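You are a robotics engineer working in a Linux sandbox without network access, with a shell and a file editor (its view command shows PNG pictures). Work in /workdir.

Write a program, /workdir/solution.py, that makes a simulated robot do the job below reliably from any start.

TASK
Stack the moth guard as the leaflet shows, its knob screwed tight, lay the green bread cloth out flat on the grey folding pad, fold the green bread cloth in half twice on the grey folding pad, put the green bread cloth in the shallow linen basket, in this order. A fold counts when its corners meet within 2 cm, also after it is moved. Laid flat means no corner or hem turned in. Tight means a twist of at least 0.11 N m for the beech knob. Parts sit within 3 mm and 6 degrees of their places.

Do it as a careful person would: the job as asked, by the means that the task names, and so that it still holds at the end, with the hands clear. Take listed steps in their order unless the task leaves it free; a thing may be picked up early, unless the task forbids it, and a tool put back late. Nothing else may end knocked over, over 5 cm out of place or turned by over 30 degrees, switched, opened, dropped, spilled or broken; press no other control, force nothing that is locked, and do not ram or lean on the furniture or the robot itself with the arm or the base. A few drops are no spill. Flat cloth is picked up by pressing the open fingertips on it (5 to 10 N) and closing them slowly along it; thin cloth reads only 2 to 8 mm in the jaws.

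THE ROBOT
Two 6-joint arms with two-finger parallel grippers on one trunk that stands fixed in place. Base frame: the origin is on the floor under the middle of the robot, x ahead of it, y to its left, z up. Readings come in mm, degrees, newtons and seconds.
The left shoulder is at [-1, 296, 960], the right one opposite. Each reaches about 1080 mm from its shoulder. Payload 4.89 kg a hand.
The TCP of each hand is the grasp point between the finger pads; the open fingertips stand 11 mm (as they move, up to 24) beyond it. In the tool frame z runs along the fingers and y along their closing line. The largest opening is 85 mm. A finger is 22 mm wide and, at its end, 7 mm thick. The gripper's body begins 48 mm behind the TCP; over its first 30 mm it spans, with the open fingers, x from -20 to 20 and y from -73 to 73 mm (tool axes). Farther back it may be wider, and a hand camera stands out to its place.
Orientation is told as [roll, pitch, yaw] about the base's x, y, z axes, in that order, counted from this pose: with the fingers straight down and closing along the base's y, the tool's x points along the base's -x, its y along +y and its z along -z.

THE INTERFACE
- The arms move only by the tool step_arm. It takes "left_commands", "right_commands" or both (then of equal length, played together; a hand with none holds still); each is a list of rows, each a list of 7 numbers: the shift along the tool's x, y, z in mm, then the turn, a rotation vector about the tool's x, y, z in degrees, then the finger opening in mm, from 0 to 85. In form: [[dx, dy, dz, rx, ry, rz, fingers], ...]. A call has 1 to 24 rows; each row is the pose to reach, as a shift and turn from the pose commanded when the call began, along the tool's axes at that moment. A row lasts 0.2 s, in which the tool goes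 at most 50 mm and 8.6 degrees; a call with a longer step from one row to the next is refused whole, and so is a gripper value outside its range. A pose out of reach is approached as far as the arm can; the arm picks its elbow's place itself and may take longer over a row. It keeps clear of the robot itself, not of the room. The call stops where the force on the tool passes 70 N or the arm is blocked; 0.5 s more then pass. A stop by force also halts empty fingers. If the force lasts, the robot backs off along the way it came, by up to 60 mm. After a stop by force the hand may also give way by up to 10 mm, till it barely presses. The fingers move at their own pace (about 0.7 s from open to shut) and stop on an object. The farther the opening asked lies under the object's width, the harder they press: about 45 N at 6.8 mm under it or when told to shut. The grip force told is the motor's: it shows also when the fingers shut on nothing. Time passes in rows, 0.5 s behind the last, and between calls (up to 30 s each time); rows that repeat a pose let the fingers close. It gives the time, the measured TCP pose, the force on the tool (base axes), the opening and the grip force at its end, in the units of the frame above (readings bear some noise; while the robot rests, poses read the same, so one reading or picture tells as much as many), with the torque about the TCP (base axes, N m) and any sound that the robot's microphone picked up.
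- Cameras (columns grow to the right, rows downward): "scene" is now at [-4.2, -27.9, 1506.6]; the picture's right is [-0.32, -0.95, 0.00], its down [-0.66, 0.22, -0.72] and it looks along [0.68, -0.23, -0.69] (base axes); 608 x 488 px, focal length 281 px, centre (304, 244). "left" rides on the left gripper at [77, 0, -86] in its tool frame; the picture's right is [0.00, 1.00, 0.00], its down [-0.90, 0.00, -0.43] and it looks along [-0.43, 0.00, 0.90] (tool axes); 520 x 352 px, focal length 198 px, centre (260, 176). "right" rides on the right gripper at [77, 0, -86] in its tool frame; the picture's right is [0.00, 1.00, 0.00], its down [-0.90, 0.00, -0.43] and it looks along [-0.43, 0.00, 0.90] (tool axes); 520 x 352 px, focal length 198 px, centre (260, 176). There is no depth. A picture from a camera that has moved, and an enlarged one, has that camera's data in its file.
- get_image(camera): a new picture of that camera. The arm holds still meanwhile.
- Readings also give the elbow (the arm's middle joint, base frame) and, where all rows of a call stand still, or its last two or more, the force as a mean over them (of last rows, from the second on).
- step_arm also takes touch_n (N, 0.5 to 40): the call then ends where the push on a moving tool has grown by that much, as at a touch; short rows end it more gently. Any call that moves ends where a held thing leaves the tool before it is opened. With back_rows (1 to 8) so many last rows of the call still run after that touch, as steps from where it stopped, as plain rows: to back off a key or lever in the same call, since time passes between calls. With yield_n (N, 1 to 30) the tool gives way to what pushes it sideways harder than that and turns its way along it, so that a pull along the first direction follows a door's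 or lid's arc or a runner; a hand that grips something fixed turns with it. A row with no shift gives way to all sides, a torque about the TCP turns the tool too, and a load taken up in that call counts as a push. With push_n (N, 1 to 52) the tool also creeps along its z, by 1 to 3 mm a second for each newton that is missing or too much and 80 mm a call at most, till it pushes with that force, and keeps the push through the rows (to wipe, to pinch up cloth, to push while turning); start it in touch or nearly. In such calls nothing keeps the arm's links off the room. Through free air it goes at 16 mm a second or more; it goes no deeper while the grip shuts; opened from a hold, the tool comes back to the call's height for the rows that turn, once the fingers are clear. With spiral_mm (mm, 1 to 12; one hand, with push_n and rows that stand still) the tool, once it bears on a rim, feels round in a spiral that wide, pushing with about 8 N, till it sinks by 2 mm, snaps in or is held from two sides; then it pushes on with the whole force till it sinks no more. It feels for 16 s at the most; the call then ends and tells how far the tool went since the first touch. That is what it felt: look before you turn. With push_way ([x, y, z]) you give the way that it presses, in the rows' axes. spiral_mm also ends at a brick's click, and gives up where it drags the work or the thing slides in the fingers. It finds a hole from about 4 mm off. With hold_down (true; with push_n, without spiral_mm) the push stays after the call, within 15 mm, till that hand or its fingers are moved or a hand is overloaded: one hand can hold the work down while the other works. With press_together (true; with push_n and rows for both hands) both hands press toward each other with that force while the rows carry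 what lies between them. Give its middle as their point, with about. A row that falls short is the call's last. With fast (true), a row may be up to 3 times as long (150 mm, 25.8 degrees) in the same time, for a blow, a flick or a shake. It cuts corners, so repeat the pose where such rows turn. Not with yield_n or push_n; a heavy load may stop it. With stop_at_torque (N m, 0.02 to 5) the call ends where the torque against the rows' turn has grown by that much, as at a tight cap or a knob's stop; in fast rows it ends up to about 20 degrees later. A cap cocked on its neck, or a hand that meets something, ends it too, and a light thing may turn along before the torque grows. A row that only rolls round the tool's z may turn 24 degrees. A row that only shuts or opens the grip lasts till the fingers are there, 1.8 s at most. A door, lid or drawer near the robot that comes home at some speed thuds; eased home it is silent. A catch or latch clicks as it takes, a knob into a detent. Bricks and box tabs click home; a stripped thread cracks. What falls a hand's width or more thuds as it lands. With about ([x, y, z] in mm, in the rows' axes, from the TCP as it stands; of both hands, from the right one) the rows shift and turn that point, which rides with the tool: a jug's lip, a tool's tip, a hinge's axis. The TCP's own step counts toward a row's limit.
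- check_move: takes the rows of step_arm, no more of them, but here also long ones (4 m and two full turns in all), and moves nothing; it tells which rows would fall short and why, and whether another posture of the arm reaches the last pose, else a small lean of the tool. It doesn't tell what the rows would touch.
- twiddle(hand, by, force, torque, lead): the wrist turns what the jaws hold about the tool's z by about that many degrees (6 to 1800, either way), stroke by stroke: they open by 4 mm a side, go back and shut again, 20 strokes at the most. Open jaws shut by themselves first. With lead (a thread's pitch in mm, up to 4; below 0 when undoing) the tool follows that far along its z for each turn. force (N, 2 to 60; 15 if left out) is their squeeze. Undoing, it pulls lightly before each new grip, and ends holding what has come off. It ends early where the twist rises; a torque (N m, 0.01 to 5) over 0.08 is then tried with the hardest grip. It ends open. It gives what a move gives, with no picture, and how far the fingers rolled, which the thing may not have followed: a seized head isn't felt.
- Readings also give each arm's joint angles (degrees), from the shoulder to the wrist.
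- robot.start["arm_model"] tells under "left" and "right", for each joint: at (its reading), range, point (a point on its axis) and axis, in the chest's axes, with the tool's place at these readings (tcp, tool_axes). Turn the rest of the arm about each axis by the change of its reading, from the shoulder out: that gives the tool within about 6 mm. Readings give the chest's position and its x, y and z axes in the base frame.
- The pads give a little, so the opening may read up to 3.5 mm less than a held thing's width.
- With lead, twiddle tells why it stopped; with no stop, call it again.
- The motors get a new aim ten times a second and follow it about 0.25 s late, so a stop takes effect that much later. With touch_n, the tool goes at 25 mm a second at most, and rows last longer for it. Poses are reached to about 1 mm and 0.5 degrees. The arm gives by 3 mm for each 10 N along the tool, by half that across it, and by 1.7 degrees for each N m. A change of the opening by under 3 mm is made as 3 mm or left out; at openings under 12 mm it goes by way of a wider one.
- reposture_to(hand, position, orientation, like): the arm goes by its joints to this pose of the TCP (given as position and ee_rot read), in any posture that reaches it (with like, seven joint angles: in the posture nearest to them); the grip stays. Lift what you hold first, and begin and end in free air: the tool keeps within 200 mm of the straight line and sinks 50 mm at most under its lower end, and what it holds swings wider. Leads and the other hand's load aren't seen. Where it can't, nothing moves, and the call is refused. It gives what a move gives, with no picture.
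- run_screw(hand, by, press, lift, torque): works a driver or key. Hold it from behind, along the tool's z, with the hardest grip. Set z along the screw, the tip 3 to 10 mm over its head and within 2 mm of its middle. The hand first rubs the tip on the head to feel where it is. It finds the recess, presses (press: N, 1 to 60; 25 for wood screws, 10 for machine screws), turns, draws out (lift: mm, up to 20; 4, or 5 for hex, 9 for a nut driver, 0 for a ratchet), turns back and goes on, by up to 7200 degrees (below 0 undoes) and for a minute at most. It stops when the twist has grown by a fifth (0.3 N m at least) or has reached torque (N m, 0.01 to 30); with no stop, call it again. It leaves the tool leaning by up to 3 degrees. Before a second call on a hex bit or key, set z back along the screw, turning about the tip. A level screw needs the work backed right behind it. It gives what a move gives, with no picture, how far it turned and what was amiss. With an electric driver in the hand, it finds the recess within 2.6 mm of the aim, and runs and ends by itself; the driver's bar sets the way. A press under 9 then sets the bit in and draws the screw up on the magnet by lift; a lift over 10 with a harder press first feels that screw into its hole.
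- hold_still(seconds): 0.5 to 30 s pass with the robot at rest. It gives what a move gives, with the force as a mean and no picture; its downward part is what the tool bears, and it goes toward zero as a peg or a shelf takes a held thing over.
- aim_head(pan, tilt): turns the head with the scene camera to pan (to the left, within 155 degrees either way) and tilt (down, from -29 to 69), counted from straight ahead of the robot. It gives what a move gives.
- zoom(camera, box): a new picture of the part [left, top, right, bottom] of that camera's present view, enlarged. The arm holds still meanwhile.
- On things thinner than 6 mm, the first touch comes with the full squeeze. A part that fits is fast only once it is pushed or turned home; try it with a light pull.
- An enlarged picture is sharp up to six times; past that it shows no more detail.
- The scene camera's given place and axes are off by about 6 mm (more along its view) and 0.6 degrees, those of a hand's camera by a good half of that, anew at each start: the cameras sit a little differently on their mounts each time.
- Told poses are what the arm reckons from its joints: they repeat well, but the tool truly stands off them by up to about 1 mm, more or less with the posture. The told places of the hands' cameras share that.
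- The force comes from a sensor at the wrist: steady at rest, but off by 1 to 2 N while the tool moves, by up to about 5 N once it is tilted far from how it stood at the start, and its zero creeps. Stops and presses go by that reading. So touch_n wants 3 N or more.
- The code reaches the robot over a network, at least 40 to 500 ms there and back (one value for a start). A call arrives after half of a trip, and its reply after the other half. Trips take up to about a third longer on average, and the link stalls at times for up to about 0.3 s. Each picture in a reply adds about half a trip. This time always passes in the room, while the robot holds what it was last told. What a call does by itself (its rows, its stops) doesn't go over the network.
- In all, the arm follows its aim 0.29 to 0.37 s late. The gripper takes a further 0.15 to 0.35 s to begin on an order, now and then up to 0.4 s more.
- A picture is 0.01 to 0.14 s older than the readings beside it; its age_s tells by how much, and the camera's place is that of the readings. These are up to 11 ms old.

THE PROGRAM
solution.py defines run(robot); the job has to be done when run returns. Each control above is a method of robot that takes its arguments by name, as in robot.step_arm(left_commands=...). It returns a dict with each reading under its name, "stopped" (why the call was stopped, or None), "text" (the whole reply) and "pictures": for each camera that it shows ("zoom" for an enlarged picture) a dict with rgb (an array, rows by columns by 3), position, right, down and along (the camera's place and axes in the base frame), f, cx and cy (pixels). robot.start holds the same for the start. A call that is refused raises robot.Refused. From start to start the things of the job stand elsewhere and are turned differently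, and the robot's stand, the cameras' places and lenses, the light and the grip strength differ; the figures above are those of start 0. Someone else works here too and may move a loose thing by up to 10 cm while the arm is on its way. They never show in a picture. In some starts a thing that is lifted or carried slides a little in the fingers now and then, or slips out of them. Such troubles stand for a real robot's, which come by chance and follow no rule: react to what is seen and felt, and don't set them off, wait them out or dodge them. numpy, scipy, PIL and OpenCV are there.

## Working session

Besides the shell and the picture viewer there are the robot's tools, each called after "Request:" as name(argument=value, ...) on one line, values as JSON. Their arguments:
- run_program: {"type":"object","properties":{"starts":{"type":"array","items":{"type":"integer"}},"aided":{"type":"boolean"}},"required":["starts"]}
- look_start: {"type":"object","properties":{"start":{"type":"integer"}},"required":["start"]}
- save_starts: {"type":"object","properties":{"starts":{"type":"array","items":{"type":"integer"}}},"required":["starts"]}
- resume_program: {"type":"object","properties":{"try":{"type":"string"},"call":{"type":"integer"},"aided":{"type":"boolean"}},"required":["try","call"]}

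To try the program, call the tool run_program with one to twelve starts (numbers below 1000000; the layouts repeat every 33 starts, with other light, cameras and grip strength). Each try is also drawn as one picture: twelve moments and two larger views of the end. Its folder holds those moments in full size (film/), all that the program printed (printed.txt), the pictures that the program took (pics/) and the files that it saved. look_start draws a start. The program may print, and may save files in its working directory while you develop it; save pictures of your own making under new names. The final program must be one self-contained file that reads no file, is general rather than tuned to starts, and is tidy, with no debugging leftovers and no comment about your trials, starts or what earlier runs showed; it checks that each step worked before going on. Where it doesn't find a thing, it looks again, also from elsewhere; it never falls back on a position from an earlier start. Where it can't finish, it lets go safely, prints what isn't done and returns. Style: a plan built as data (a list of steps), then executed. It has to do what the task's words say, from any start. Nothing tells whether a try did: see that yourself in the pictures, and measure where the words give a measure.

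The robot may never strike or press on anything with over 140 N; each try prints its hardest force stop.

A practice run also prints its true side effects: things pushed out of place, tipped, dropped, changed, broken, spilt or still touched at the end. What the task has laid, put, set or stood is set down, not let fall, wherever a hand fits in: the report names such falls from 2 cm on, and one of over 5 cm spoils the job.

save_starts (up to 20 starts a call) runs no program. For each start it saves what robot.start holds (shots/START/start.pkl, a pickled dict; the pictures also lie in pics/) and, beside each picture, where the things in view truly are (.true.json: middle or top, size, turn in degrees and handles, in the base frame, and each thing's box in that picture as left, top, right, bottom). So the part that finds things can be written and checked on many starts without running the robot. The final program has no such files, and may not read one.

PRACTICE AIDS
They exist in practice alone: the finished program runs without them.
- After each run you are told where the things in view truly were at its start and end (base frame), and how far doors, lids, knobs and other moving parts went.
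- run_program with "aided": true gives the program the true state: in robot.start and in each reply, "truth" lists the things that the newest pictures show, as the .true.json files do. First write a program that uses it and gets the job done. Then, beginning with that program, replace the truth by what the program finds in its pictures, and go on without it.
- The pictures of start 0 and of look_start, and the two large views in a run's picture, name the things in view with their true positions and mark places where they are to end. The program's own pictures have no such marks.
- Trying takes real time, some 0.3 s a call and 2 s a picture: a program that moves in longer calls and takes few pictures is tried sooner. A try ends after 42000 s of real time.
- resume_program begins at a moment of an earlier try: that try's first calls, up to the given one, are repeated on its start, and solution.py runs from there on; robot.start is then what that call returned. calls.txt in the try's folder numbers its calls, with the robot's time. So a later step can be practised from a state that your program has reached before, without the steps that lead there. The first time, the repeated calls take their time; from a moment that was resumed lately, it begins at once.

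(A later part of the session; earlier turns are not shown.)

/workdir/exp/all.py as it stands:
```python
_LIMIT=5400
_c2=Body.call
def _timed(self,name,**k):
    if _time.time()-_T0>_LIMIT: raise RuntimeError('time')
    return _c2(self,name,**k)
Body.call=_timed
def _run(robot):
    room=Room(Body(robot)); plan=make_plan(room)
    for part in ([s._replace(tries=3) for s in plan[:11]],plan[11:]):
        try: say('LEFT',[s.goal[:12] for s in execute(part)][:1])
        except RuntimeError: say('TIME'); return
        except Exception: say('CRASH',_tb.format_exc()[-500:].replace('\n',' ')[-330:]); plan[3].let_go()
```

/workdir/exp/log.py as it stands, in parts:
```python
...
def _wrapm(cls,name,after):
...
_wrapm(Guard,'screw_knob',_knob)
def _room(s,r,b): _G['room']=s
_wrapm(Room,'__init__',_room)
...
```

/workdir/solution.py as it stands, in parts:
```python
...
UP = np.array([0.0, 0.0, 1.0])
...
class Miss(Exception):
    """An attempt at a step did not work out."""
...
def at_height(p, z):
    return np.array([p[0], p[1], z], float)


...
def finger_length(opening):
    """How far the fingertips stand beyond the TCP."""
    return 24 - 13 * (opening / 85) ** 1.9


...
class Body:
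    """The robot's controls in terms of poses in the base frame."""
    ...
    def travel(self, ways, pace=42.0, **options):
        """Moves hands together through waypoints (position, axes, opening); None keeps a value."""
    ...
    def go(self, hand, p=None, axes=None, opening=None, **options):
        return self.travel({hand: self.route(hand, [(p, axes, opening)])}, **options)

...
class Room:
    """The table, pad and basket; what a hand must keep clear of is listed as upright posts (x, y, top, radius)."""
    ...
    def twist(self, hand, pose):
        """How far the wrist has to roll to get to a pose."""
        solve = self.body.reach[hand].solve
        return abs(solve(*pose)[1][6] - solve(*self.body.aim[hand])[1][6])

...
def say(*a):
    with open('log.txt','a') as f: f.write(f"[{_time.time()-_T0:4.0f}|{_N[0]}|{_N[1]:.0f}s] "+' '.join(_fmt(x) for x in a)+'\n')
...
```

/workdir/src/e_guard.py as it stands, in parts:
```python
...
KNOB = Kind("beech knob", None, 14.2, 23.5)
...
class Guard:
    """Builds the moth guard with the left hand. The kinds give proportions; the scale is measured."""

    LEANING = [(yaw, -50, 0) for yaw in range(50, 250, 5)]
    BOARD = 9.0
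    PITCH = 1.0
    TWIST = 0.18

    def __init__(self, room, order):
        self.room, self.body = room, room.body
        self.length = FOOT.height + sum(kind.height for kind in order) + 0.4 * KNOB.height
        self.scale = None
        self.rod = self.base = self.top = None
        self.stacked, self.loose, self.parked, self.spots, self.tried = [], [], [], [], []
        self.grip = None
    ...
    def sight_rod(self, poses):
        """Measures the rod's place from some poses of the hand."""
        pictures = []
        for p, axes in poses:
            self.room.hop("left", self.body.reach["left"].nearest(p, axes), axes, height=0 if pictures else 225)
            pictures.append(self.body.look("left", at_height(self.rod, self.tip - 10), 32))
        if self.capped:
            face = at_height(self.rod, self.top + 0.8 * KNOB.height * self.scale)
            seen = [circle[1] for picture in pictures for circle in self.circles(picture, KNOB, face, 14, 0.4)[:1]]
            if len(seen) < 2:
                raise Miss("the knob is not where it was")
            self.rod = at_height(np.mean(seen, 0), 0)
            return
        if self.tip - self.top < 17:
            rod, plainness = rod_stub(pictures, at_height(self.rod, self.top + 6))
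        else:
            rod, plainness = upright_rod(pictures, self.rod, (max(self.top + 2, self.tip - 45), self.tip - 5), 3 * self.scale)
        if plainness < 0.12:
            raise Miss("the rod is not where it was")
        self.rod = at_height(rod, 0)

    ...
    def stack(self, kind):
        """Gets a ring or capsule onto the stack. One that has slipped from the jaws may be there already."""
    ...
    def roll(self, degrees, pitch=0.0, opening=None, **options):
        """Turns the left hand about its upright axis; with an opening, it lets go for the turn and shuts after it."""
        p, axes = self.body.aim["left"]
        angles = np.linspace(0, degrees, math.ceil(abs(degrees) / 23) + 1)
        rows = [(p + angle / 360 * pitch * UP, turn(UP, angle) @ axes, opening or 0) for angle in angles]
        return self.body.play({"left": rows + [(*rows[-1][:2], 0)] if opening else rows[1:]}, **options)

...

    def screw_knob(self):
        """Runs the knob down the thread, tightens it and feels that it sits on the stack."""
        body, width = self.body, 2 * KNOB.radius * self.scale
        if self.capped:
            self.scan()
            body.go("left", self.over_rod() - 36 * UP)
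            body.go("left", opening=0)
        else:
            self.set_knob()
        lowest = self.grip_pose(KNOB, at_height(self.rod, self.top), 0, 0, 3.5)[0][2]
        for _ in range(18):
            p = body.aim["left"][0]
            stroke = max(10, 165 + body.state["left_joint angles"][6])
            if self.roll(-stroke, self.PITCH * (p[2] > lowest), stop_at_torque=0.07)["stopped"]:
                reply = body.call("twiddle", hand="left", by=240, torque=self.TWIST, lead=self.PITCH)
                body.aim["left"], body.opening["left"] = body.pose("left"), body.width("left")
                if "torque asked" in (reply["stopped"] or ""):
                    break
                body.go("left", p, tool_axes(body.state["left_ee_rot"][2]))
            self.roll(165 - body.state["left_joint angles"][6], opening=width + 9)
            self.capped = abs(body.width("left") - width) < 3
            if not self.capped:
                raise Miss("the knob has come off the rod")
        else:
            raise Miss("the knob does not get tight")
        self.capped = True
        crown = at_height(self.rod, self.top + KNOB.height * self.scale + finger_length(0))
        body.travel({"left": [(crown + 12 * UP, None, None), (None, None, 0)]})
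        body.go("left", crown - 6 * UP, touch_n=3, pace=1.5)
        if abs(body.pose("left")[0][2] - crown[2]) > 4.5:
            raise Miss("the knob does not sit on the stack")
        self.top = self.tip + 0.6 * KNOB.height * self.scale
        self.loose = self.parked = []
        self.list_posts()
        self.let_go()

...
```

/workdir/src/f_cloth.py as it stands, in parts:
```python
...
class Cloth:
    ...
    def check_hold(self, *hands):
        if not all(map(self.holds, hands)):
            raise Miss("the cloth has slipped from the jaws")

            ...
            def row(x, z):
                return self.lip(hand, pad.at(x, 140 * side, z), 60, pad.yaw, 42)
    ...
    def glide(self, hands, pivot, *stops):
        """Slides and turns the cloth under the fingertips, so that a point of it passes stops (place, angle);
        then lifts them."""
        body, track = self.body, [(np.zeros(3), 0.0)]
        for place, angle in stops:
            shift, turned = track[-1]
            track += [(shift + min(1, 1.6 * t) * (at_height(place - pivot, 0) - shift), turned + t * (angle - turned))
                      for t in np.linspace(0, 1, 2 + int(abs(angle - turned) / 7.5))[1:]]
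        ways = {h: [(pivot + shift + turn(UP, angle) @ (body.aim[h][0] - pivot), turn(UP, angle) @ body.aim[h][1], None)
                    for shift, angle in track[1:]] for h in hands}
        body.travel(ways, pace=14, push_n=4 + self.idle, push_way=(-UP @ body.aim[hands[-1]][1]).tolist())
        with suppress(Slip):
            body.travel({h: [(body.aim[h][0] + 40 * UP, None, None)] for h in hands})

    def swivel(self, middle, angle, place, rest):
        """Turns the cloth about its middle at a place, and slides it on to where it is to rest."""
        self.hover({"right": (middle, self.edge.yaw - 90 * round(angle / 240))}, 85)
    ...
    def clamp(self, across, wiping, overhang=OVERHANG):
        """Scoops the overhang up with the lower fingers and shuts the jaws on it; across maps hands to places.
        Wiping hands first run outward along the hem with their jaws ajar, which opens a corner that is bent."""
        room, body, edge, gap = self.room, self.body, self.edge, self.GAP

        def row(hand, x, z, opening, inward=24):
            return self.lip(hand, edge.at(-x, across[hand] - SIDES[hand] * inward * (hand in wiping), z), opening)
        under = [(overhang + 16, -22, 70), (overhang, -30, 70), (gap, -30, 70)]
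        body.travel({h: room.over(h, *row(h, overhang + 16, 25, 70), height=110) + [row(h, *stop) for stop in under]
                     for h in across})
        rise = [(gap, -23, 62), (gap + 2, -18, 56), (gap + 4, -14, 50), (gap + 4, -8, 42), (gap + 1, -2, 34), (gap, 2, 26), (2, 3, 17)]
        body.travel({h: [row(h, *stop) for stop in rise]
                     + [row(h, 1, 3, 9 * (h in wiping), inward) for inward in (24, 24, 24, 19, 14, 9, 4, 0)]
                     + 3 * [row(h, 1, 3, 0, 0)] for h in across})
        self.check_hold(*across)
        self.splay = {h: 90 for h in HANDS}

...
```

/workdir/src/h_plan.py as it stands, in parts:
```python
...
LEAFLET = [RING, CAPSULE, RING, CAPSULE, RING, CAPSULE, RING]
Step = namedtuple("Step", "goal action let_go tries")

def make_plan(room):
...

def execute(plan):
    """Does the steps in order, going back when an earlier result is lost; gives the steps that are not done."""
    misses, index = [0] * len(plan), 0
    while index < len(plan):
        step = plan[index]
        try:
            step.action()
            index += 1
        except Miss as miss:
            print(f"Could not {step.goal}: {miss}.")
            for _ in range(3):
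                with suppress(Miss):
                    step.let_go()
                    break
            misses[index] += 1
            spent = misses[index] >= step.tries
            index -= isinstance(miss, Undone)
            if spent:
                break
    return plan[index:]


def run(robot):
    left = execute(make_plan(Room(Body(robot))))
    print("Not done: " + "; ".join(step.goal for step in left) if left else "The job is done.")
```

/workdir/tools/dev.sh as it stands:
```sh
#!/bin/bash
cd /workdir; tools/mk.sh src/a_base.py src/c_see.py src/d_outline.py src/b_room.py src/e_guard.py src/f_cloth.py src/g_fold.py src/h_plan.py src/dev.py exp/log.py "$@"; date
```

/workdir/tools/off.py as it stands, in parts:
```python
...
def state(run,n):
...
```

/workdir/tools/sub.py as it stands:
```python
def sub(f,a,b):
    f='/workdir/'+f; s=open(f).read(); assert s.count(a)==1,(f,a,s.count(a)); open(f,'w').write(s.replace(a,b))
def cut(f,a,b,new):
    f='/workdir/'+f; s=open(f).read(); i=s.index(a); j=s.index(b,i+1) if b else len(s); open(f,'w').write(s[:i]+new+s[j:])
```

```bash
cd /workdir && cat > /tmp/e.py <<'E'
import sys; sys.path.insert(0,'tools')
from sub import *
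f='src/e_guard.py'
sub(f,'TWIST = 0.18','TWIST = 0.17')
cut(f,'    def screw_knob','        if self.capped:','''    def tighten(self):
        """Turns the knob on in small steps; tells whether the wrist comes to feel the full twist."""
        slack = self.body.state["left_moment"][2]
        return any(slack - self.roll(-8)["left_moment"][2] > self.TWIST for _ in range(12))

    def screw_knob(self):
        """Runs the knob down the thread, tightens it and feels that it sits on the stack."""
        body, width = self.body, 2 * KNOB.radius * self.scale
''')
cut(f,'            p = body.aim["left"][0]\n            stroke','        body.go("left", crown - 6','''            stroke = max(10, 165 + body.state["left_joint angles"][6])
            snug = self.roll(-stroke, self.PITCH * (body.aim["left"][0][2] > lowest), stop_at_torque=0.07)["stopped"]
            self.roll(165 - body.state["left_joint angles"][6], opening=width + 9)
            self.capped = abs(body.width("left") - width) < 3
            if not self.capped:
                raise Miss("the knob has come off the rod")
            if snug and self.tighten():
                break
        else:
            raise Miss("the knob does not get tight")
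        crown = at_height(self.rod, self.top + KNOB.height * self.scale + finger_length(0))
        body.travel({"left": [(None, None, width + 9), (crown + 12 * UP, None, None), (None, None, 0)]})
''')
f='src/f_cloth.py'
cut(f,'        body.travel({h: [row(h, *stop) for stop in rise]','        self.check_hold(*across)','''        with suppress(Slip):
            body.travel({h: [row(h, *stop) for stop in rise] + [row(h, 1, 3, 9 * (h in wiping), inward) for inward in wipe]
                         for h in across})
        body.travel({h: [row(h, 1, 3, 9 * (h in wiping), 0), row(h, 1, 3, 0, 0)] for h in across}, pace=5)
''')
sub(f,'(2, 3, 17)]\n','(2, 3, 17)]\n        wipe = (24, 24, 24, 19, 14, 9, 4)\n')
f='src/h_plan.py'
sub(f,'Step = namedtuple','PATIENCE = 90 * 60\nStep = namedtuple')
sub(f,'def execute(plan):','def execute(plan, body):')
sub(f,'misses[index] >= step.tries','misses[index] >= step.tries or body.state["time_s"] > PATIENCE')
sub(f,'    left = execute(make_plan(Room(Body(robot))))','    body = Body(robot)\n    left = execute(make_plan(Room(body)), body)')
sub('exp/all.py','execute(part)','execute(part,room.body)')
sub('exp/all.py','tries=3','tries=5')
sub('exp/log.py',"def _room(s,r,b)","_wrapm(Guard,'tighten',lambda s,r:say('tighten',r,s.body.state['left_moment'][2]))\ndef _room(s,r,b)")
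E
python3 /tmp/e.py; sed -n '/def screw_knob/,/def let_go/p' src/e_guard.py; tools/dev.sh exp/all.py; python3 -m pyflakes solution.py 2>/dev/null | head
```

```text
    def screw_knob(self):
        """Runs the knob down the thread, tightens it and feels that it sits on the stack."""
        body, width = self.body, 2 * KNOB.radius * self.scale
        if self.capped:
            self.scan()
            body.go("left", self.over_rod() - 36 * UP)
            body.go("left", opening=0)
        else:
            self.set_knob()
        lowest = self.grip_pose(KNOB, at_height(self.rod, self.top), 0, 0, 3.5)[0][2]
        for _ in range(18):
            stroke = max(10, 165 + body.state["left_joint angles"][6])
            snug = self.roll(-stroke, self.PITCH * (body.aim["left"][0][2] > lowest), stop_at_torque=0.07)["stopped"]
            self.roll(165 - body.state["left_joint angles"][6], opening=width + 9)
            self.capped = abs(body.width("left") - width) < 3
            if not self.capped:
                raise Miss("the knob has come off the rod")
            if snug and self.tighten():
                break
        else:
            raise Miss("the knob does not get tight")
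        crown = at_height(self.rod, self.top + KNOB.height * self.scale + finger_length(0))
        body.travel({"left": [(None, None, width + 9), (crown + 12 * UP, None, None), (None, None, 0)]})
        body.go("left", crown - 6 * UP, touch_n=3, pace=1.5)
        if abs(body.pose("left")[0][2] - crown[2]) > 4.5:
            raise Miss("the knob does not sit on the stack")
        self.top = self.tip + 0.6 * KNOB.height * self.scale
        self.loose = self.parked = []
        self.list_posts()
        self.let_go()

    def let_go(self):
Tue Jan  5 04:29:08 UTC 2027
```

Request:
run_program(starts=[792,797,799,803,805,809,814,815,817,818,821,822], aided=true)

```text
start 792: the program ran to its end; ended at 1918 s after 1211 calls; force stops 0; side effects: mg foot is still touched; mg knob is still touched; picture: runs/054_start792/film.png
truly, at the start (base frame, mm): moth guard foot middle [761.0, -116.0, 822.0], turned -96.0 degrees; cedar ring middle [662.0, 85.0, 754.0], turned 116.0 degrees; lavender capsule middle [777.0, -36.0, 761.0], turned -61.0 degrees; cedar ring middle [609.0, -9.0, 754.0], turned -119.0 degrees; lavender capsule middle [892.0, 15.0, 761.0], turned -96.0 degrees; cedar ring middle [740.0, 32.0, 757.0], turned -96.0 degrees; lavender capsule middle [906.0, -79.0, 761.0], turned -84.0 degrees; cedar ring middle [674.0, -121.0, 757.0], turned 64.0 degrees; beech knob middle [835.0, -121.0, 763.0], turned -119.0 degrees; green bread cloth middle [778.0, -380.0, 767.0], its own corners [[874.0, -388.0, 757.0], [796.0, -458.0, 743.0], [716.0, -422.0, 754.0], [815.0, -299.0, 773.0]], 22% lying open; grey folding pad top [775.0, -399.0, 742.0], turned -96.0 degrees; basket top [708.0, -753.0, 747.0], turned -87.0 degrees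; moth guard board middle [768.0, -51.0, 746.0], turned -96.0 degrees
truly, at the end (base frame, mm): moth guard foot middle [767.0, -127.0, 822.0], turned -127.0 degrees; cedar ring middle [767.0, -127.0, 841.0], turned 59.0 degrees; lavender capsule middle [766.0, -126.0, 790.0], turned -103.0 degrees; cedar ring middle [767.0, -126.0, 807.0], turned -154.0 degrees; lavender capsule middle [766.0, -127.0, 824.0], turned -130.0 degrees; cedar ring middle [767.0, -127.0, 773.0], turned -133.0 degrees; lavender capsule middle [767.0, -127.0, 858.0], turned -121.0 degrees; cedar ring middle [767.0, -127.0, 876.0], turned 37.0 degrees; beech knob middle [767.0, -127.0, 894.0], turned -112.0 degrees; green bread cloth middle [778.0, -380.0, 767.0], its own corners [[874.0, -388.0, 757.0], [796.0, -458.0, 743.0], [716.0, -422.0, 754.0], [815.0, -299.0, 773.0]], 22% lying open; basket top [708.0, -753.0, 747.0], turned -87.0 degrees; moth guard board middle [769.0, -52.0, 746.0], turned -96.0 degrees; clothes peg board middle [871.0, -32.0, 426.0], turned -96.0 degrees; moth guard leaflet middle [1062.0, -401.0, 875.0], turned -111.0 degrees

start 797: the program ran to its end; ended at 1316 s after 844 calls; force stops 0; side effects: mg foot is still touched; mg knob is still touched; picture: runs/054_start797/film.png
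truly, at the start (base frame, mm): moth guard foot middle [779.0, 155.0, 835.0], turned -84.0 degrees; cedar ring middle [608.0, 326.0, 761.0], turned -2.0 degrees; lavender capsule middle [777.0, 230.0, 768.0], turned 152.0 degrees; cedar ring middle [614.0, 226.0, 762.0], turned -75.0 degrees; lavender capsule middle [882.0, 309.0, 768.0], turned -84.0 degrees; cedar ring middle [727.0, 293.0, 764.0], turned -84.0 degrees; lavender capsule middle [871.0, 219.0, 768.0], turned -149.0 degrees; cedar ring middle [699.0, 91.0, 762.0], turned -172.0 degrees; beech knob middle [892.0, 162.0, 769.0], turned -84.0 degrees; green bread cloth middle [839.0, -112.0, 773.0], its own corners [[950.0, -66.0, 748.0], [889.0, -185.0, 748.0], [728.0, -164.0, 748.0], [847.0, -25.0, 792.0]], 23% lying open; basket top [850.0, -530.0, 752.0], turned -85.0 degrees; moth guard board middle [772.0, 219.0, 752.0], turned -84.0 degrees; shallow linen basket middle [850.0, -530.0, 769.0], turned -85.0 degrees
truly, at the end (base frame, mm): moth guard foot middle [781.0, 154.0, 836.0], turned -109.0 degrees; cedar ring middle [781.0, 155.0, 819.0], turned -9.0 degrees; lavender capsule middle [780.0, 154.0, 800.0], turned 121.0 degrees; cedar ring middle [781.0, 155.0, 857.0], turned -96.0 degrees; lavender capsule middle [781.0, 155.0, 838.0], turned -109.0 degrees; cedar ring middle [780.0, 154.0, 781.0], turned -114.0 degrees; lavender capsule middle [781.0, 155.0, 877.0], turned -148.0 degrees; cedar ring middle [780.0, 155.0, 896.0], turned 147.0 degrees; beech knob middle [781.0, 154.0, 917.0], turned -160.0 degrees; green bread cloth middle [839.0, -112.0, 773.0], its own corners [[950.0, -66.0, 748.0], [889.0, -185.0, 748.0], [728.0, -164.0, 748.0], [847.0, -25.0, 792.0]], 23% lying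 open; moth guard board middle [774.0, 218.0, 752.0], turned -84.0 degrees; moth guard leaflet middle [1136.0, 93.0, 880.0], turned -71.0 degrees; clothes peg board middle [872.0, 259.0, 432.0], turned -84.0 degrees

start 799: the program ran to its end; ended at 1884 s after 1118 calls; force stops 0; side effects: mg foot is still touched; mg knob is still touched; picture: runs/054_start799/film.png
truly, at the start (base frame, mm): moth guard foot middle [791.0, 8.0, 815.0], turned -89.0 degrees; cedar ring middle [640.0, 204.0, 747.0], turned 149.0 degrees; lavender capsule middle [831.0, 162.0, 753.0], turned -89.0 degrees; cedar ring middle [681.0, 121.0, 749.0], turned -171.0 degrees; lavender capsule middle [909.0, 163.0, 753.0], turned -89.0 degrees; cedar ring middle [751.0, 161.0, 749.0], turned -89.0 degrees; lavender capsule middle [875.0, 45.0, 753.0], turned -161.0 degrees; cedar ring middle [709.0, 39.0, 749.0], turned -127.0 degrees; beech knob middle [932.0, -16.0, 755.0], turned 100.0 degrees; green bread cloth middle [772.0, -239.0, 761.0], its own corners [[860.0, -210.0, 745.0], [788.0, -309.0, 735.0], [683.0, -284.0, 735.0], [781.0, -189.0, 763.0]], 19% lying open; basket top [781.0, -648.0, 739.0], turned -89.0 degrees; shallow linen basket middle [781.0, -648.0, 758.0], turned -89.0 degrees; moth guard board middle [790.0, 77.0, 738.0], turned -89.0 degrees
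truly, at the end (base frame, mm): moth guard foot middle [800.0, -8.0, 816.0], turned -122.0 degrees; cedar ring middle [800.0, -8.0, 800.0], turned 91.0 degrees; lavender capsule middle [800.0, -8.0, 783.0], turned -133.0 degrees; cedar ring middle [800.0, -8.0, 836.0], turned 131.0 degrees; lavender capsule middle [801.0, -8.0, 853.0], turned -132.0 degrees; cedar ring middle [801.0, -9.0, 871.0], turned -144.0 degrees; lavender capsule middle [800.0, -8.0, 818.0], turned 143.0 degrees; cedar ring middle [800.0, -8.0, 765.0], turned -165.0 degrees; beech knob middle [801.0, -8.0, 890.0], turned 48.0 degrees; green bread cloth middle [772.0, -239.0, 761.0], its own corners [[860.0, -210.0, 745.0], [788.0, -309.0, 735.0], [683.0, -284.0, 735.0], [781.0, -189.0, 763.0]], 19% lying open; basket top [781.0, -648.0, 739.0], turned -89.0 degrees; moth guard board middle [791.0, 75.0, 738.0], turned -89.0 degrees; clothes peg board middle [890.0, 108.0, 418.0], turned -89.0 degrees; moth guard leaflet middle [1107.0, -318.0, 867.0], turned -92.0 degrees

start 803: the program ran to its end; ended at 2796 s after 1146 calls; force stops 0; side effects: lc cloth is still touched; picture: runs/054_start803/film.png
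truly, at the start (base frame, mm): moth guard foot middle [804.0, -21.0, 827.0], turned -86.0 degrees; cedar ring middle [652.0, 157.0, 755.0], turned 162.0 degrees; lavender capsule middle [834.0, 128.0, 761.0], turned -86.0 degrees; cedar ring middle [648.0, 53.0, 756.0], turned 2.0 degrees; lavender capsule middle [760.0, 56.0, 761.0], turned 78.0 degrees; cedar ring middle [939.0, 48.0, 757.0], turned -117.0 degrees; lavender capsule middle [858.0, 66.0, 761.0], turned -34.0 degrees; cedar ring middle [666.0, -44.0, 757.0], turned -56.0 degrees; beech knob middle [968.0, -34.0, 756.0], turned -100.0 degrees; green bread cloth middle [820.0, -290.0, 761.0], its own corners [[949.0, -280.0, 743.0], [878.0, -359.0, 742.0], [701.0, -314.0, 742.0], [809.0, -113.0, 774.0]], 36% lying open; basket top [782.0, -666.0, 746.0], turned -89.0 degrees; moth guard board middle [800.0, 45.0, 745.0], turned -86.0 degrees; shallow linen basket middle [782.0, -666.0, 764.0], turned -89.0 degrees
truly, at the end (base frame, mm): moth guard foot middle [804.0, -21.0, 827.0], turned -86.0 degrees; lavender capsule middle [834.0, 129.0, 761.0], turned -86.0 degrees; cedar ring middle [805.0, -21.0, 774.0], turned 14.0 degrees; lavender capsule middle [804.0, -21.0, 793.0], turned 68.0 degrees; cedar ring middle [939.0, 49.0, 757.0], turned -117.0 degrees; lavender capsule middle [858.0, 67.0, 761.0], turned -34.0 degrees; cedar ring middle [668.0, -36.0, 757.0], turned -56.0 degrees; beech knob middle [673.0, -131.0, 754.0], turned -82.0 degrees; green bread cloth middle [795.0, -256.0, 754.0], its own corners [[960.0, -438.0, 742.0], [702.0, -372.0, 746.0], [657.0, -86.0, 748.0], [718.0, -274.0, 745.0]], 33% lying open; grey folding pad top [853.0, -299.0, 741.0], turned -87.0 degrees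; moth guard board middle [800.0, 46.0, 745.0], turned -86.0 degrees; shallow linen basket middle [779.0, -667.0, 764.0], turned -88.0 degrees; clothes peg board middle [890.0, 78.0, 426.0], turned -87.0 degrees

start 805: the program ran to its end; ended at 1885 s after 1293 calls; force stops 0; side effects: mg foot is still touched; picture: runs/054_start805/film.png
truly, at the start (base frame, mm): moth guard foot middle [784.0, -60.0, 827.0], turned -85.0 degrees; cedar ring middle [644.0, 95.0, 754.0], turned -72.0 degrees; lavender capsule middle [811.0, 87.0, 758.0], turned -139.0 degrees; cedar ring middle [624.0, 1.0, 752.0], turned -102.0 degrees; lavender capsule middle [907.0, 109.0, 758.0], turned 1.0 degrees; cedar ring middle [734.0, 90.0, 754.0], turned -85.0 degrees; lavender capsule middle [890.0, 25.0, 758.0], turned -85.0 degrees; cedar ring middle [701.0, -74.0, 754.0], turned -150.0 degrees; beech knob middle [892.0, -55.0, 760.0], turned -85.0 degrees; green bread cloth middle [874.0, -309.0, 762.0], its own corners [[961.0, -269.0, 741.0], [915.0, -359.0, 738.0], [772.0, -381.0, 738.0], [871.0, -215.0, 781.0]], 23% lying open; grey folding pad top [854.0, -330.0, 738.0], turned -85.0 degrees; basket top [812.0, -706.0, 743.0], turned -92.0 degrees; shallow linen basket middle [812.0, -706.0, 762.0], turned -92.0 degrees
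truly, at the end (base frame, mm): moth guard foot middle [786.0, -67.0, 827.0], turned -117.0 degrees; cedar ring middle [785.0, -68.0, 849.0], turned -127.0 degrees; lavender capsule middle [785.0, -67.0, 791.0], turned 176.0 degrees; cedar ring middle [785.0, -67.0, 810.0], turned -131.0 degrees; lavender capsule middle [785.0, -68.0, 868.0], turned -60.0 degrees; cedar ring middle [785.0, -67.0, 771.0], turned -143.0 degrees; lavender capsule middle [785.0, -67.0, 829.0], turned -107.0 degrees; cedar ring middle [786.0, -67.0, 887.0], turned -172.0 degrees; beech knob middle [786.0, -67.0, 908.0], turned -5.0 degrees; green bread cloth middle [874.0, -309.0, 762.0], its own corners [[961.0, -269.0, 741.0], [915.0, -359.0, 738.0], [772.0, -381.0, 738.0], [871.0, -215.0, 781.0]], 23% lying open; moth guard board middle [779.0, 10.0, 742.0], turned -85.0 degrees; moth guard leaflet middle [1120.0, -214.0, 870.0], turned -68.0 degrees; clothes peg board middle [874.0, 49.0, 422.0], turned -85.0 degrees

start 809: the program ran to its end; ended at 1984 s after 1194 calls; force stops 0; side effects: mg foot is still touched; mg knob is still touched; picture: runs/054_start809/film.png
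truly, at the start (base frame, mm): moth guard foot middle [770.0, -103.0, 823.0], turned -6.0 degrees; cedar ring middle [651.0, 76.0, 755.0], turned -152.0 degrees; lavender capsule middle [796.0, 20.0, 759.0], turned -6.0 degrees; cedar ring middle [611.0, -5.0, 755.0], turned -111.0 degrees; lavender capsule middle [899.0, 32.0, 759.0], turned -83.0 degrees; cedar ring middle [725.0, 43.0, 755.0], turned -94.0 degrees; lavender capsule middle [900.0, -50.0, 759.0], turned 134.0 degrees; cedar ring middle [623.0, -132.0, 755.0], turned -85.0 degrees; beech knob middle [863.0, -116.0, 760.0], turned -94.0 degrees; green bread cloth middle [792.0, -359.0, 767.0], its own corners [[892.0, -344.0, 743.0], [805.0, -443.0, 739.0], [688.0, -416.0, 739.0], [830.0, -233.0, 762.0]], 20% lying open; grey folding pad top [778.0, -385.0, 738.0], turned -94.0 degrees; basket top [696.0, -762.0, 744.0], turned -97.0 degrees; moth guard board middle [756.0, -38.0, 743.0], turned -94.0 degrees; shallow linen basket middle [696.0, -762.0, 763.0], turned -97.0 degrees
truly, at the end (base frame, mm): moth guard foot middle [775.0, -113.0, 823.0], turned -44.0 degrees; cedar ring middle [775.0, -112.0, 881.0], turned 134.0 degrees; lavender capsule middle [775.0, -113.0, 789.0], turned -35.0 degrees; cedar ring middle [775.0, -113.0, 807.0], turned -156.0 degrees; lavender capsule middle [775.0, -113.0, 826.0], turned -172.0 degrees; cedar ring middle [776.0, -113.0, 771.0], turned -154.0 degrees; lavender capsule middle [775.0, -112.0, 862.0], turned 77.0 degrees; cedar ring middle [775.0, -112.0, 844.0], turned -120.0 degrees; beech knob middle [775.0, -113.0, 900.0], turned 93.0 degrees; green bread cloth middle [792.0, -359.0, 767.0], its own corners [[892.0, -344.0, 743.0], [805.0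, -443.0, 739.0], [688.0, -416.0, 739.0], [830.0, -233.0, 762.0]], 20% lying open; basket top [696.0, -762.0, 744.0], turned -97.0 degrees; moth guard board middle [757.0, -38.0, 743.0], turned -94.0 degrees; moth guard leaflet middle [1033.0, -314.0, 871.0], turned -92.0 degrees

start 814: the program ran to its end; ended at 1884 s after 1178 calls; force stops 0; side effects: mg foot is still touched; mg knob is still touched; picture: runs/054_start814/film.png
truly, at the start (base frame, mm): moth guard foot middle [809.0, -20.0, 834.0], turned 56.0 degrees; cedar ring middle [618.0, 148.0, 762.0], turned 82.0 degrees; lavender capsule middle [814.0, 127.0, 769.0], turned -89.0 degrees; cedar ring middle [709.0, 38.0, 765.0], turned 99.0 degrees; lavender capsule middle [888.0, 128.0, 769.0], turned -89.0 degrees; cedar ring middle [738.0, 126.0, 765.0], turned -89.0 degrees; lavender capsule middle [903.0, 41.0, 769.0], turned -124.0 degrees; cedar ring middle [677.0, -75.0, 763.0], turned -89.0 degrees; beech knob middle [885.0, -22.0, 770.0], turned -89.0 degrees; green bread cloth middle [811.0, -282.0, 776.0], its own corners [[904.0, -291.0, 761.0], [837.0, -361.0, 750.0], [710.0, -303.0, 750.0], [818.0, -226.0, 809.0]], 19% lying open; basket top [762.0, -681.0, 754.0], turned -89.0 degrees; moth guard board middle [775.0, 47.0, 753.0], turned -89.0 degrees
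truly, at the end (base frame, mm): moth guard foot middle [822.0, -36.0, 834.0], turned 20.0 degrees; cedar ring middle [822.0, -37.0, 818.0], turned -25.0 degrees; lavender capsule middle [822.0, -37.0, 800.0], turned -140.0 degrees; cedar ring middle [822.0, -36.0, 781.0], turned 67.0 degrees; cedar ring middle [821.0, -37.0, 892.0], turned -150.0 degrees; lavender capsule middle [821.0, -37.0, 874.0], turned -172.0 degrees; cedar ring middle [821.0, -37.0, 855.0], turned -102.0 degrees; beech knob middle [822.0, -36.0, 913.0], turned 11.0 degrees; green bread cloth middle [811.0, -282.0, 776.0], its own corners [[904.0, -291.0, 761.0], [837.0, -361.0, 750.0], [710.0, -303.0, 750.0], [818.0, -226.0, 809.0]], 19% lying open; basket top [762.0, -681.0, 754.0], turned -89.0 degrees; moth guard board middle [778.0, 45.0, 753.0], turned -89.0 degrees; clothes peg board middle [875.0, 78.0, 434.0], turned -89.0 degrees; moth guard leaflet middle [1147.0, -214.0, 882.0], turned -87.0 degrees

start 815: the program ran to its end; ended at 1918 s after 1098 calls; force stops 0; side effects: mg foot is still touched; mg knob is still touched; picture: runs/054_start815/film.png
truly, at the start (base frame, mm): moth guard foot middle [787.0, -51.0, 835.0], turned -91.0 degrees; cedar ring middle [649.0, 129.0, 764.0], turned -147.0 degrees; lavender capsule middle [833.0, 95.0, 768.0], turned -91.0 degrees; cedar ring middle [669.0, 18.0, 764.0], turned -91.0 degrees; lavender capsule middle [911.0, 93.0, 768.0], turned -91.0 degrees; cedar ring middle [760.0, 26.0, 764.0], turned -107.0 degrees; lavender capsule middle [927.0, 16.0, 768.0], turned -107.0 degrees; cedar ring middle [663.0, -62.0, 764.0], turned 144.0 degrees; beech knob middle [871.0, -74.0, 769.0], turned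 7.0 degrees; green bread cloth middle [788.0, -318.0, 772.0], its own corners [[888.0, -304.0, 753.0], [820.0, -395.0, 748.0], [710.0, -376.0, 756.0], [817.0, -232.0, 762.0]], 22% lying open; basket top [746.0, -716.0, 752.0], turned -85.0 degrees; moth guard board middle [789.0, 15.0, 752.0], turned -91.0 degrees
truly, at the end (base frame, mm): moth guard foot middle [796.0, -58.0, 835.0], turned -132.0 degrees; cedar ring middle [797.0, -58.0, 818.0], turned 162.0 degrees; lavender capsule middle [797.0, -58.0, 799.0], turned -144.0 degrees; cedar ring middle [797.0, -57.0, 894.0], turned -138.0 degrees; lavender capsule middle [797.0, -58.0, 837.0], turned -156.0 degrees; cedar ring middle [797.0, -57.0, 780.0], turned -144.0 degrees; lavender capsule middle [796.0, -58.0, 875.0], turned -168.0 degrees; cedar ring middle [797.0, -57.0, 856.0], turned 97.0 degrees; beech knob middle [796.0, -58.0, 915.0], turned -123.0 degrees; green bread cloth middle [788.0, -318.0, 772.0], its own corners [[888.0, -304.0, 753.0], [820.0, -395.0, 748.0], [710.0, -376.0, 756.0], [817.0, -232.0, 762.0]], 22% lying open; basket top [746.0, -716.0, 752.0], turned -85.0 degrees; moth guard board middle [791.0, 14.0, 752.0], turned -91.0 degrees; moth guard leaflet middle [1082.0, -222.0, 880.0], turned -85.0 degrees; clothes peg board middle [890.0, 43.0, 432.0], turned -91.0 degrees

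start 817: the program ran to its end; ended at 1920 s after 1210 calls; force stops 0; side effects: lc cloth is still touched; picture: runs/054_start817/film.png
truly, at the start (base frame, mm): moth guard foot middle [793.0, 5.0, 820.0], turned -89.0 degrees; cedar ring middle [831.0, 196.0, 754.0], turned -41.0 degrees; lavender capsule middle [840.0, 95.0, 761.0], turned 40.0 degrees; cedar ring middle [649.0, 86.0, 757.0], turned 17.0 degrees; lavender capsule middle [911.0, 155.0, 761.0], turned -89.0 degrees; cedar ring middle [752.0, 152.0, 757.0], turned -89.0 degrees; lavender capsule middle [922.0, 66.0, 761.0], turned 47.0 degrees; cedar ring middle [647.0, -29.0, 757.0], turned 71.0 degrees; beech knob middle [857.0, -11.0, 762.0], turned 4.0 degrees; green bread cloth middle [769.0, -266.0, 762.0], its own corners [[884.0, -233.0, 742.0], [810.0, -339.0, 742.0], [665.0, -250.0, 742.0], [785.0, -112.0, 743.0]], 30% lying open; grey folding pad top [844.0, -272.0, 741.0], turned -89.0 degrees; basket top [806.0, -679.0, 746.0], turned -92.0 degrees; moth guard board middle [792.0, 72.0, 746.0], turned -89.0 degrees; shallow linen basket middle [806.0, -679.0, 764.0], turned -92.0 degrees
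truly, at the end (base frame, mm): moth guard foot middle [789.0, -8.0, 820.0], turned -124.0 degrees; cedar ring middle [789.0, -8.0, 873.0], turned -82.0 degrees; lavender capsule middle [789.0, -9.0, 789.0], turned -2.0 degrees; cedar ring middle [789.0, -8.0, 839.0], turned -33.0 degrees; lavender capsule middle [789.0, -8.0, 822.0], turned -133.0 degrees; cedar ring middle [789.0, -9.0, 772.0], turned -145.0 degrees; lavender capsule middle [790.0, -8.0, 856.0], turned 0.0 degrees; cedar ring middle [789.0, -8.0, 805.0], turned -8.0 degrees; beech knob middle [789.0, -8.0, 891.0], turned 115.0 degrees; green bread cloth middle [734.0, -236.0, 1084.0], its own corners [[828.0, -257.0, 1090.0], [668.0, -214.0, 938.0], [732.0, -274.0, 982.0], [773.0, -262.0, 1024.0]], 13% lying open; grey folding pad top [844.0, -272.0, 741.0], turned -89.0 degrees; moth guard board middle [792.0, 70.0, 746.0], turned -89.0 degrees

start 818: the program ran to its end; ended at 146 s after 58 calls; force stops 0; side effects: none; picture: runs/054_start818/film.png
truly, at the start (base frame, mm): moth guard foot middle [757.0, -59.0, 832.0], turned -93.0 degrees; cedar ring middle [628.0, 124.0, 764.0], turned -34.0 degrees; lavender capsule middle [804.0, 93.0, 768.0], turned -93.0 degrees; cedar ring middle [621.0, 15.0, 764.0], turned 71.0 degrees; lavender capsule middle [880.0, 90.0, 768.0], turned -93.0 degrees; cedar ring middle [737.0, 35.0, 764.0], turned -83.0 degrees; lavender capsule middle [827.0, 22.0, 768.0], turned -48.0 degrees; cedar ring middle [603.0, -73.0, 763.0], turned 25.0 degrees; beech knob middle [868.0, -69.0, 770.0], turned -93.0 degrees; green bread cloth middle [707.0, -333.0, 770.0], its own corners [[829.0, -297.0, 751.0], [751.0, -393.0,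 749.0], [616.0, -321.0, 749.0], [690.0, -194.0, 749.0]], 27% lying open; grey folding pad top [789.0, -341.0, 748.0], turned -93.0 degrees; basket top [726.0, -747.0, 753.0], turned -99.0 degrees; moth guard board middle [760.0, 11.0, 753.0], turned -93.0 degrees; shallow linen basket middle [726.0, -747.0, 771.0], turned -99.0 degrees
truly, at the end (base frame, mm): moth guard foot middle [757.0, -59.0, 832.0], turned -93.0 degrees; cedar ring middle [628.0, 124.0, 764.0], turned -34.0 degrees; lavender capsule middle [804.0, 93.0, 768.0], turned -93.0 degrees; cedar ring middle [621.0, 15.0, 764.0], turned 71.0 degrees; lavender capsule middle [880.0, 90.0, 768.0], turned -93.0 degrees; cedar ring middle [737.0, 35.0, 764.0], turned -83.0 degrees; lavender capsule middle [827.0, 22.0, 768.0], turned -48.0 degrees; cedar ring middle [603.0, -73.0, 763.0], turned 25.0 degrees; beech knob middle [868.0, -69.0, 770.0], turned -93.0 degrees; green bread cloth middle [707.0, -333.0, 770.0], its own corners [[829.0, -297.0, 751.0], [751.0, -393.0, 749.0], [616.0, -321.0, 749.0], [690.0, -194.0, 749.0]], 27% lying open; basket top [726.0, -747.0, 753.0], turned -99.0 degrees

start 821: the program ran to its end; ended at 1291 s after 767 calls; force stops 0; side effects: mg foot is still touched; mg knob is still touched; picture: runs/054_start821/film.png
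truly, at the start (base frame, mm): moth guard foot middle [792.0, 44.0, 825.0], turned -84.0 degrees; cedar ring middle [659.0, 182.0, 760.0], turned -84.0 degrees; lavender capsule middle [820.0, 165.0, 764.0], turned 117.0 degrees; cedar ring middle [668.0, 100.0, 760.0], turned -84.0 degrees; lavender capsule middle [894.0, 206.0, 764.0], turned -84.0 degrees; cedar ring middle [740.0, 117.0, 760.0], turned -165.0 degrees; lavender capsule middle [897.0, 152.0, 764.0], turned -175.0 degrees; cedar ring middle [675.0, -11.0, 760.0], turned 148.0 degrees; beech knob middle [884.0, 17.0, 765.0], turned 89.0 degrees; green bread cloth middle [772.0, -219.0, 766.0], its own corners [[886.0, -175.0, 746.0], [828.0, -288.0, 746.0], [671.0, -237.0, 746.0], [761.0, -64.0, 748.0]], 26% lying open; grey folding pad top [865.0, -227.0, 745.0], turned -84.0 degrees; basket top [868.0, -567.0, 750.0], turned -84.0 degrees
truly, at the end (base frame, mm): moth guard foot middle [798.0, 35.0, 825.0], turned -108.0 degrees; cedar ring middle [798.0, 36.0, 810.0], turned -118.0 degrees; lavender capsule middle [798.0, 36.0, 793.0], turned 93.0 degrees; cedar ring middle [798.0, 35.0, 845.0], turned -115.0 degrees; cedar ring middle [798.0, 36.0, 776.0], turned 150.0 degrees; lavender capsule middle [798.0, 36.0, 862.0], turned 171.0 degrees; cedar ring middle [798.0, 36.0, 879.0], turned 137.0 degrees; beech knob middle [798.0, 35.0, 898.0], turned 69.0 degrees; green bread cloth middle [772.0, -219.0, 766.0], its own corners [[886.0, -175.0, 746.0], [828.0, -288.0, 746.0], [671.0, -237.0, 746.0], [761.0, -64.0, 748.0]], 26% lying open; grey folding pad top [865.0, -227.0, 745.0], turned -84.0 degrees; moth guard board middle [786.0, 111.0, 749.0], turned -84.0 degrees; moth guard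 leaflet middle [1152.0, -59.0, 877.0], turned -80.0 degrees; clothes peg board middle [882.0, 152.0, 430.0], turned -84.0 degrees

start 822: the program ran to its end; ended at 1472 s after 681 calls; force stops 0; side effects: none; picture: runs/054_start822/film.png
truly, at the start (base frame, mm): moth guard foot middle [775.0, -22.0, 830.0], turned -86.0 degrees; cedar ring middle [609.0, 154.0, 757.0], turned 93.0 degrees; lavender capsule middle [803.0, 134.0, 763.0], turned -86.0 degrees; cedar ring middle [634.0, 30.0, 759.0], turned 72.0 degrees; lavender capsule middle [731.0, 102.0, 763.0], turned 112.0 degrees; cedar ring middle [809.0, 68.0, 759.0], turned -101.0 degrees; lavender capsule middle [917.0, 40.0, 763.0], turned -14.0 degrees; cedar ring middle [625.0, -73.0, 758.0], turned -65.0 degrees; beech knob middle [846.0, -29.0, 765.0], turned -122.0 degrees; green bread cloth middle [843.0, -274.0, 764.0], its own corners [[965.0, -253.0, 746.0], [904.0, -337.0, 744.0], [721.0, -299.0, 744.0], [861.0, -133.0, 744.0]], 32% lying open; grey folding pad top [853.0, -297.0, 743.0], turned -83.0 degrees; basket top [811.0, -690.0, 749.0], turned -83.0 degrees; moth guard board middle [770.0, 47.0, 748.0], turned -86.0 degrees
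truly, at the end (base frame, mm):
```

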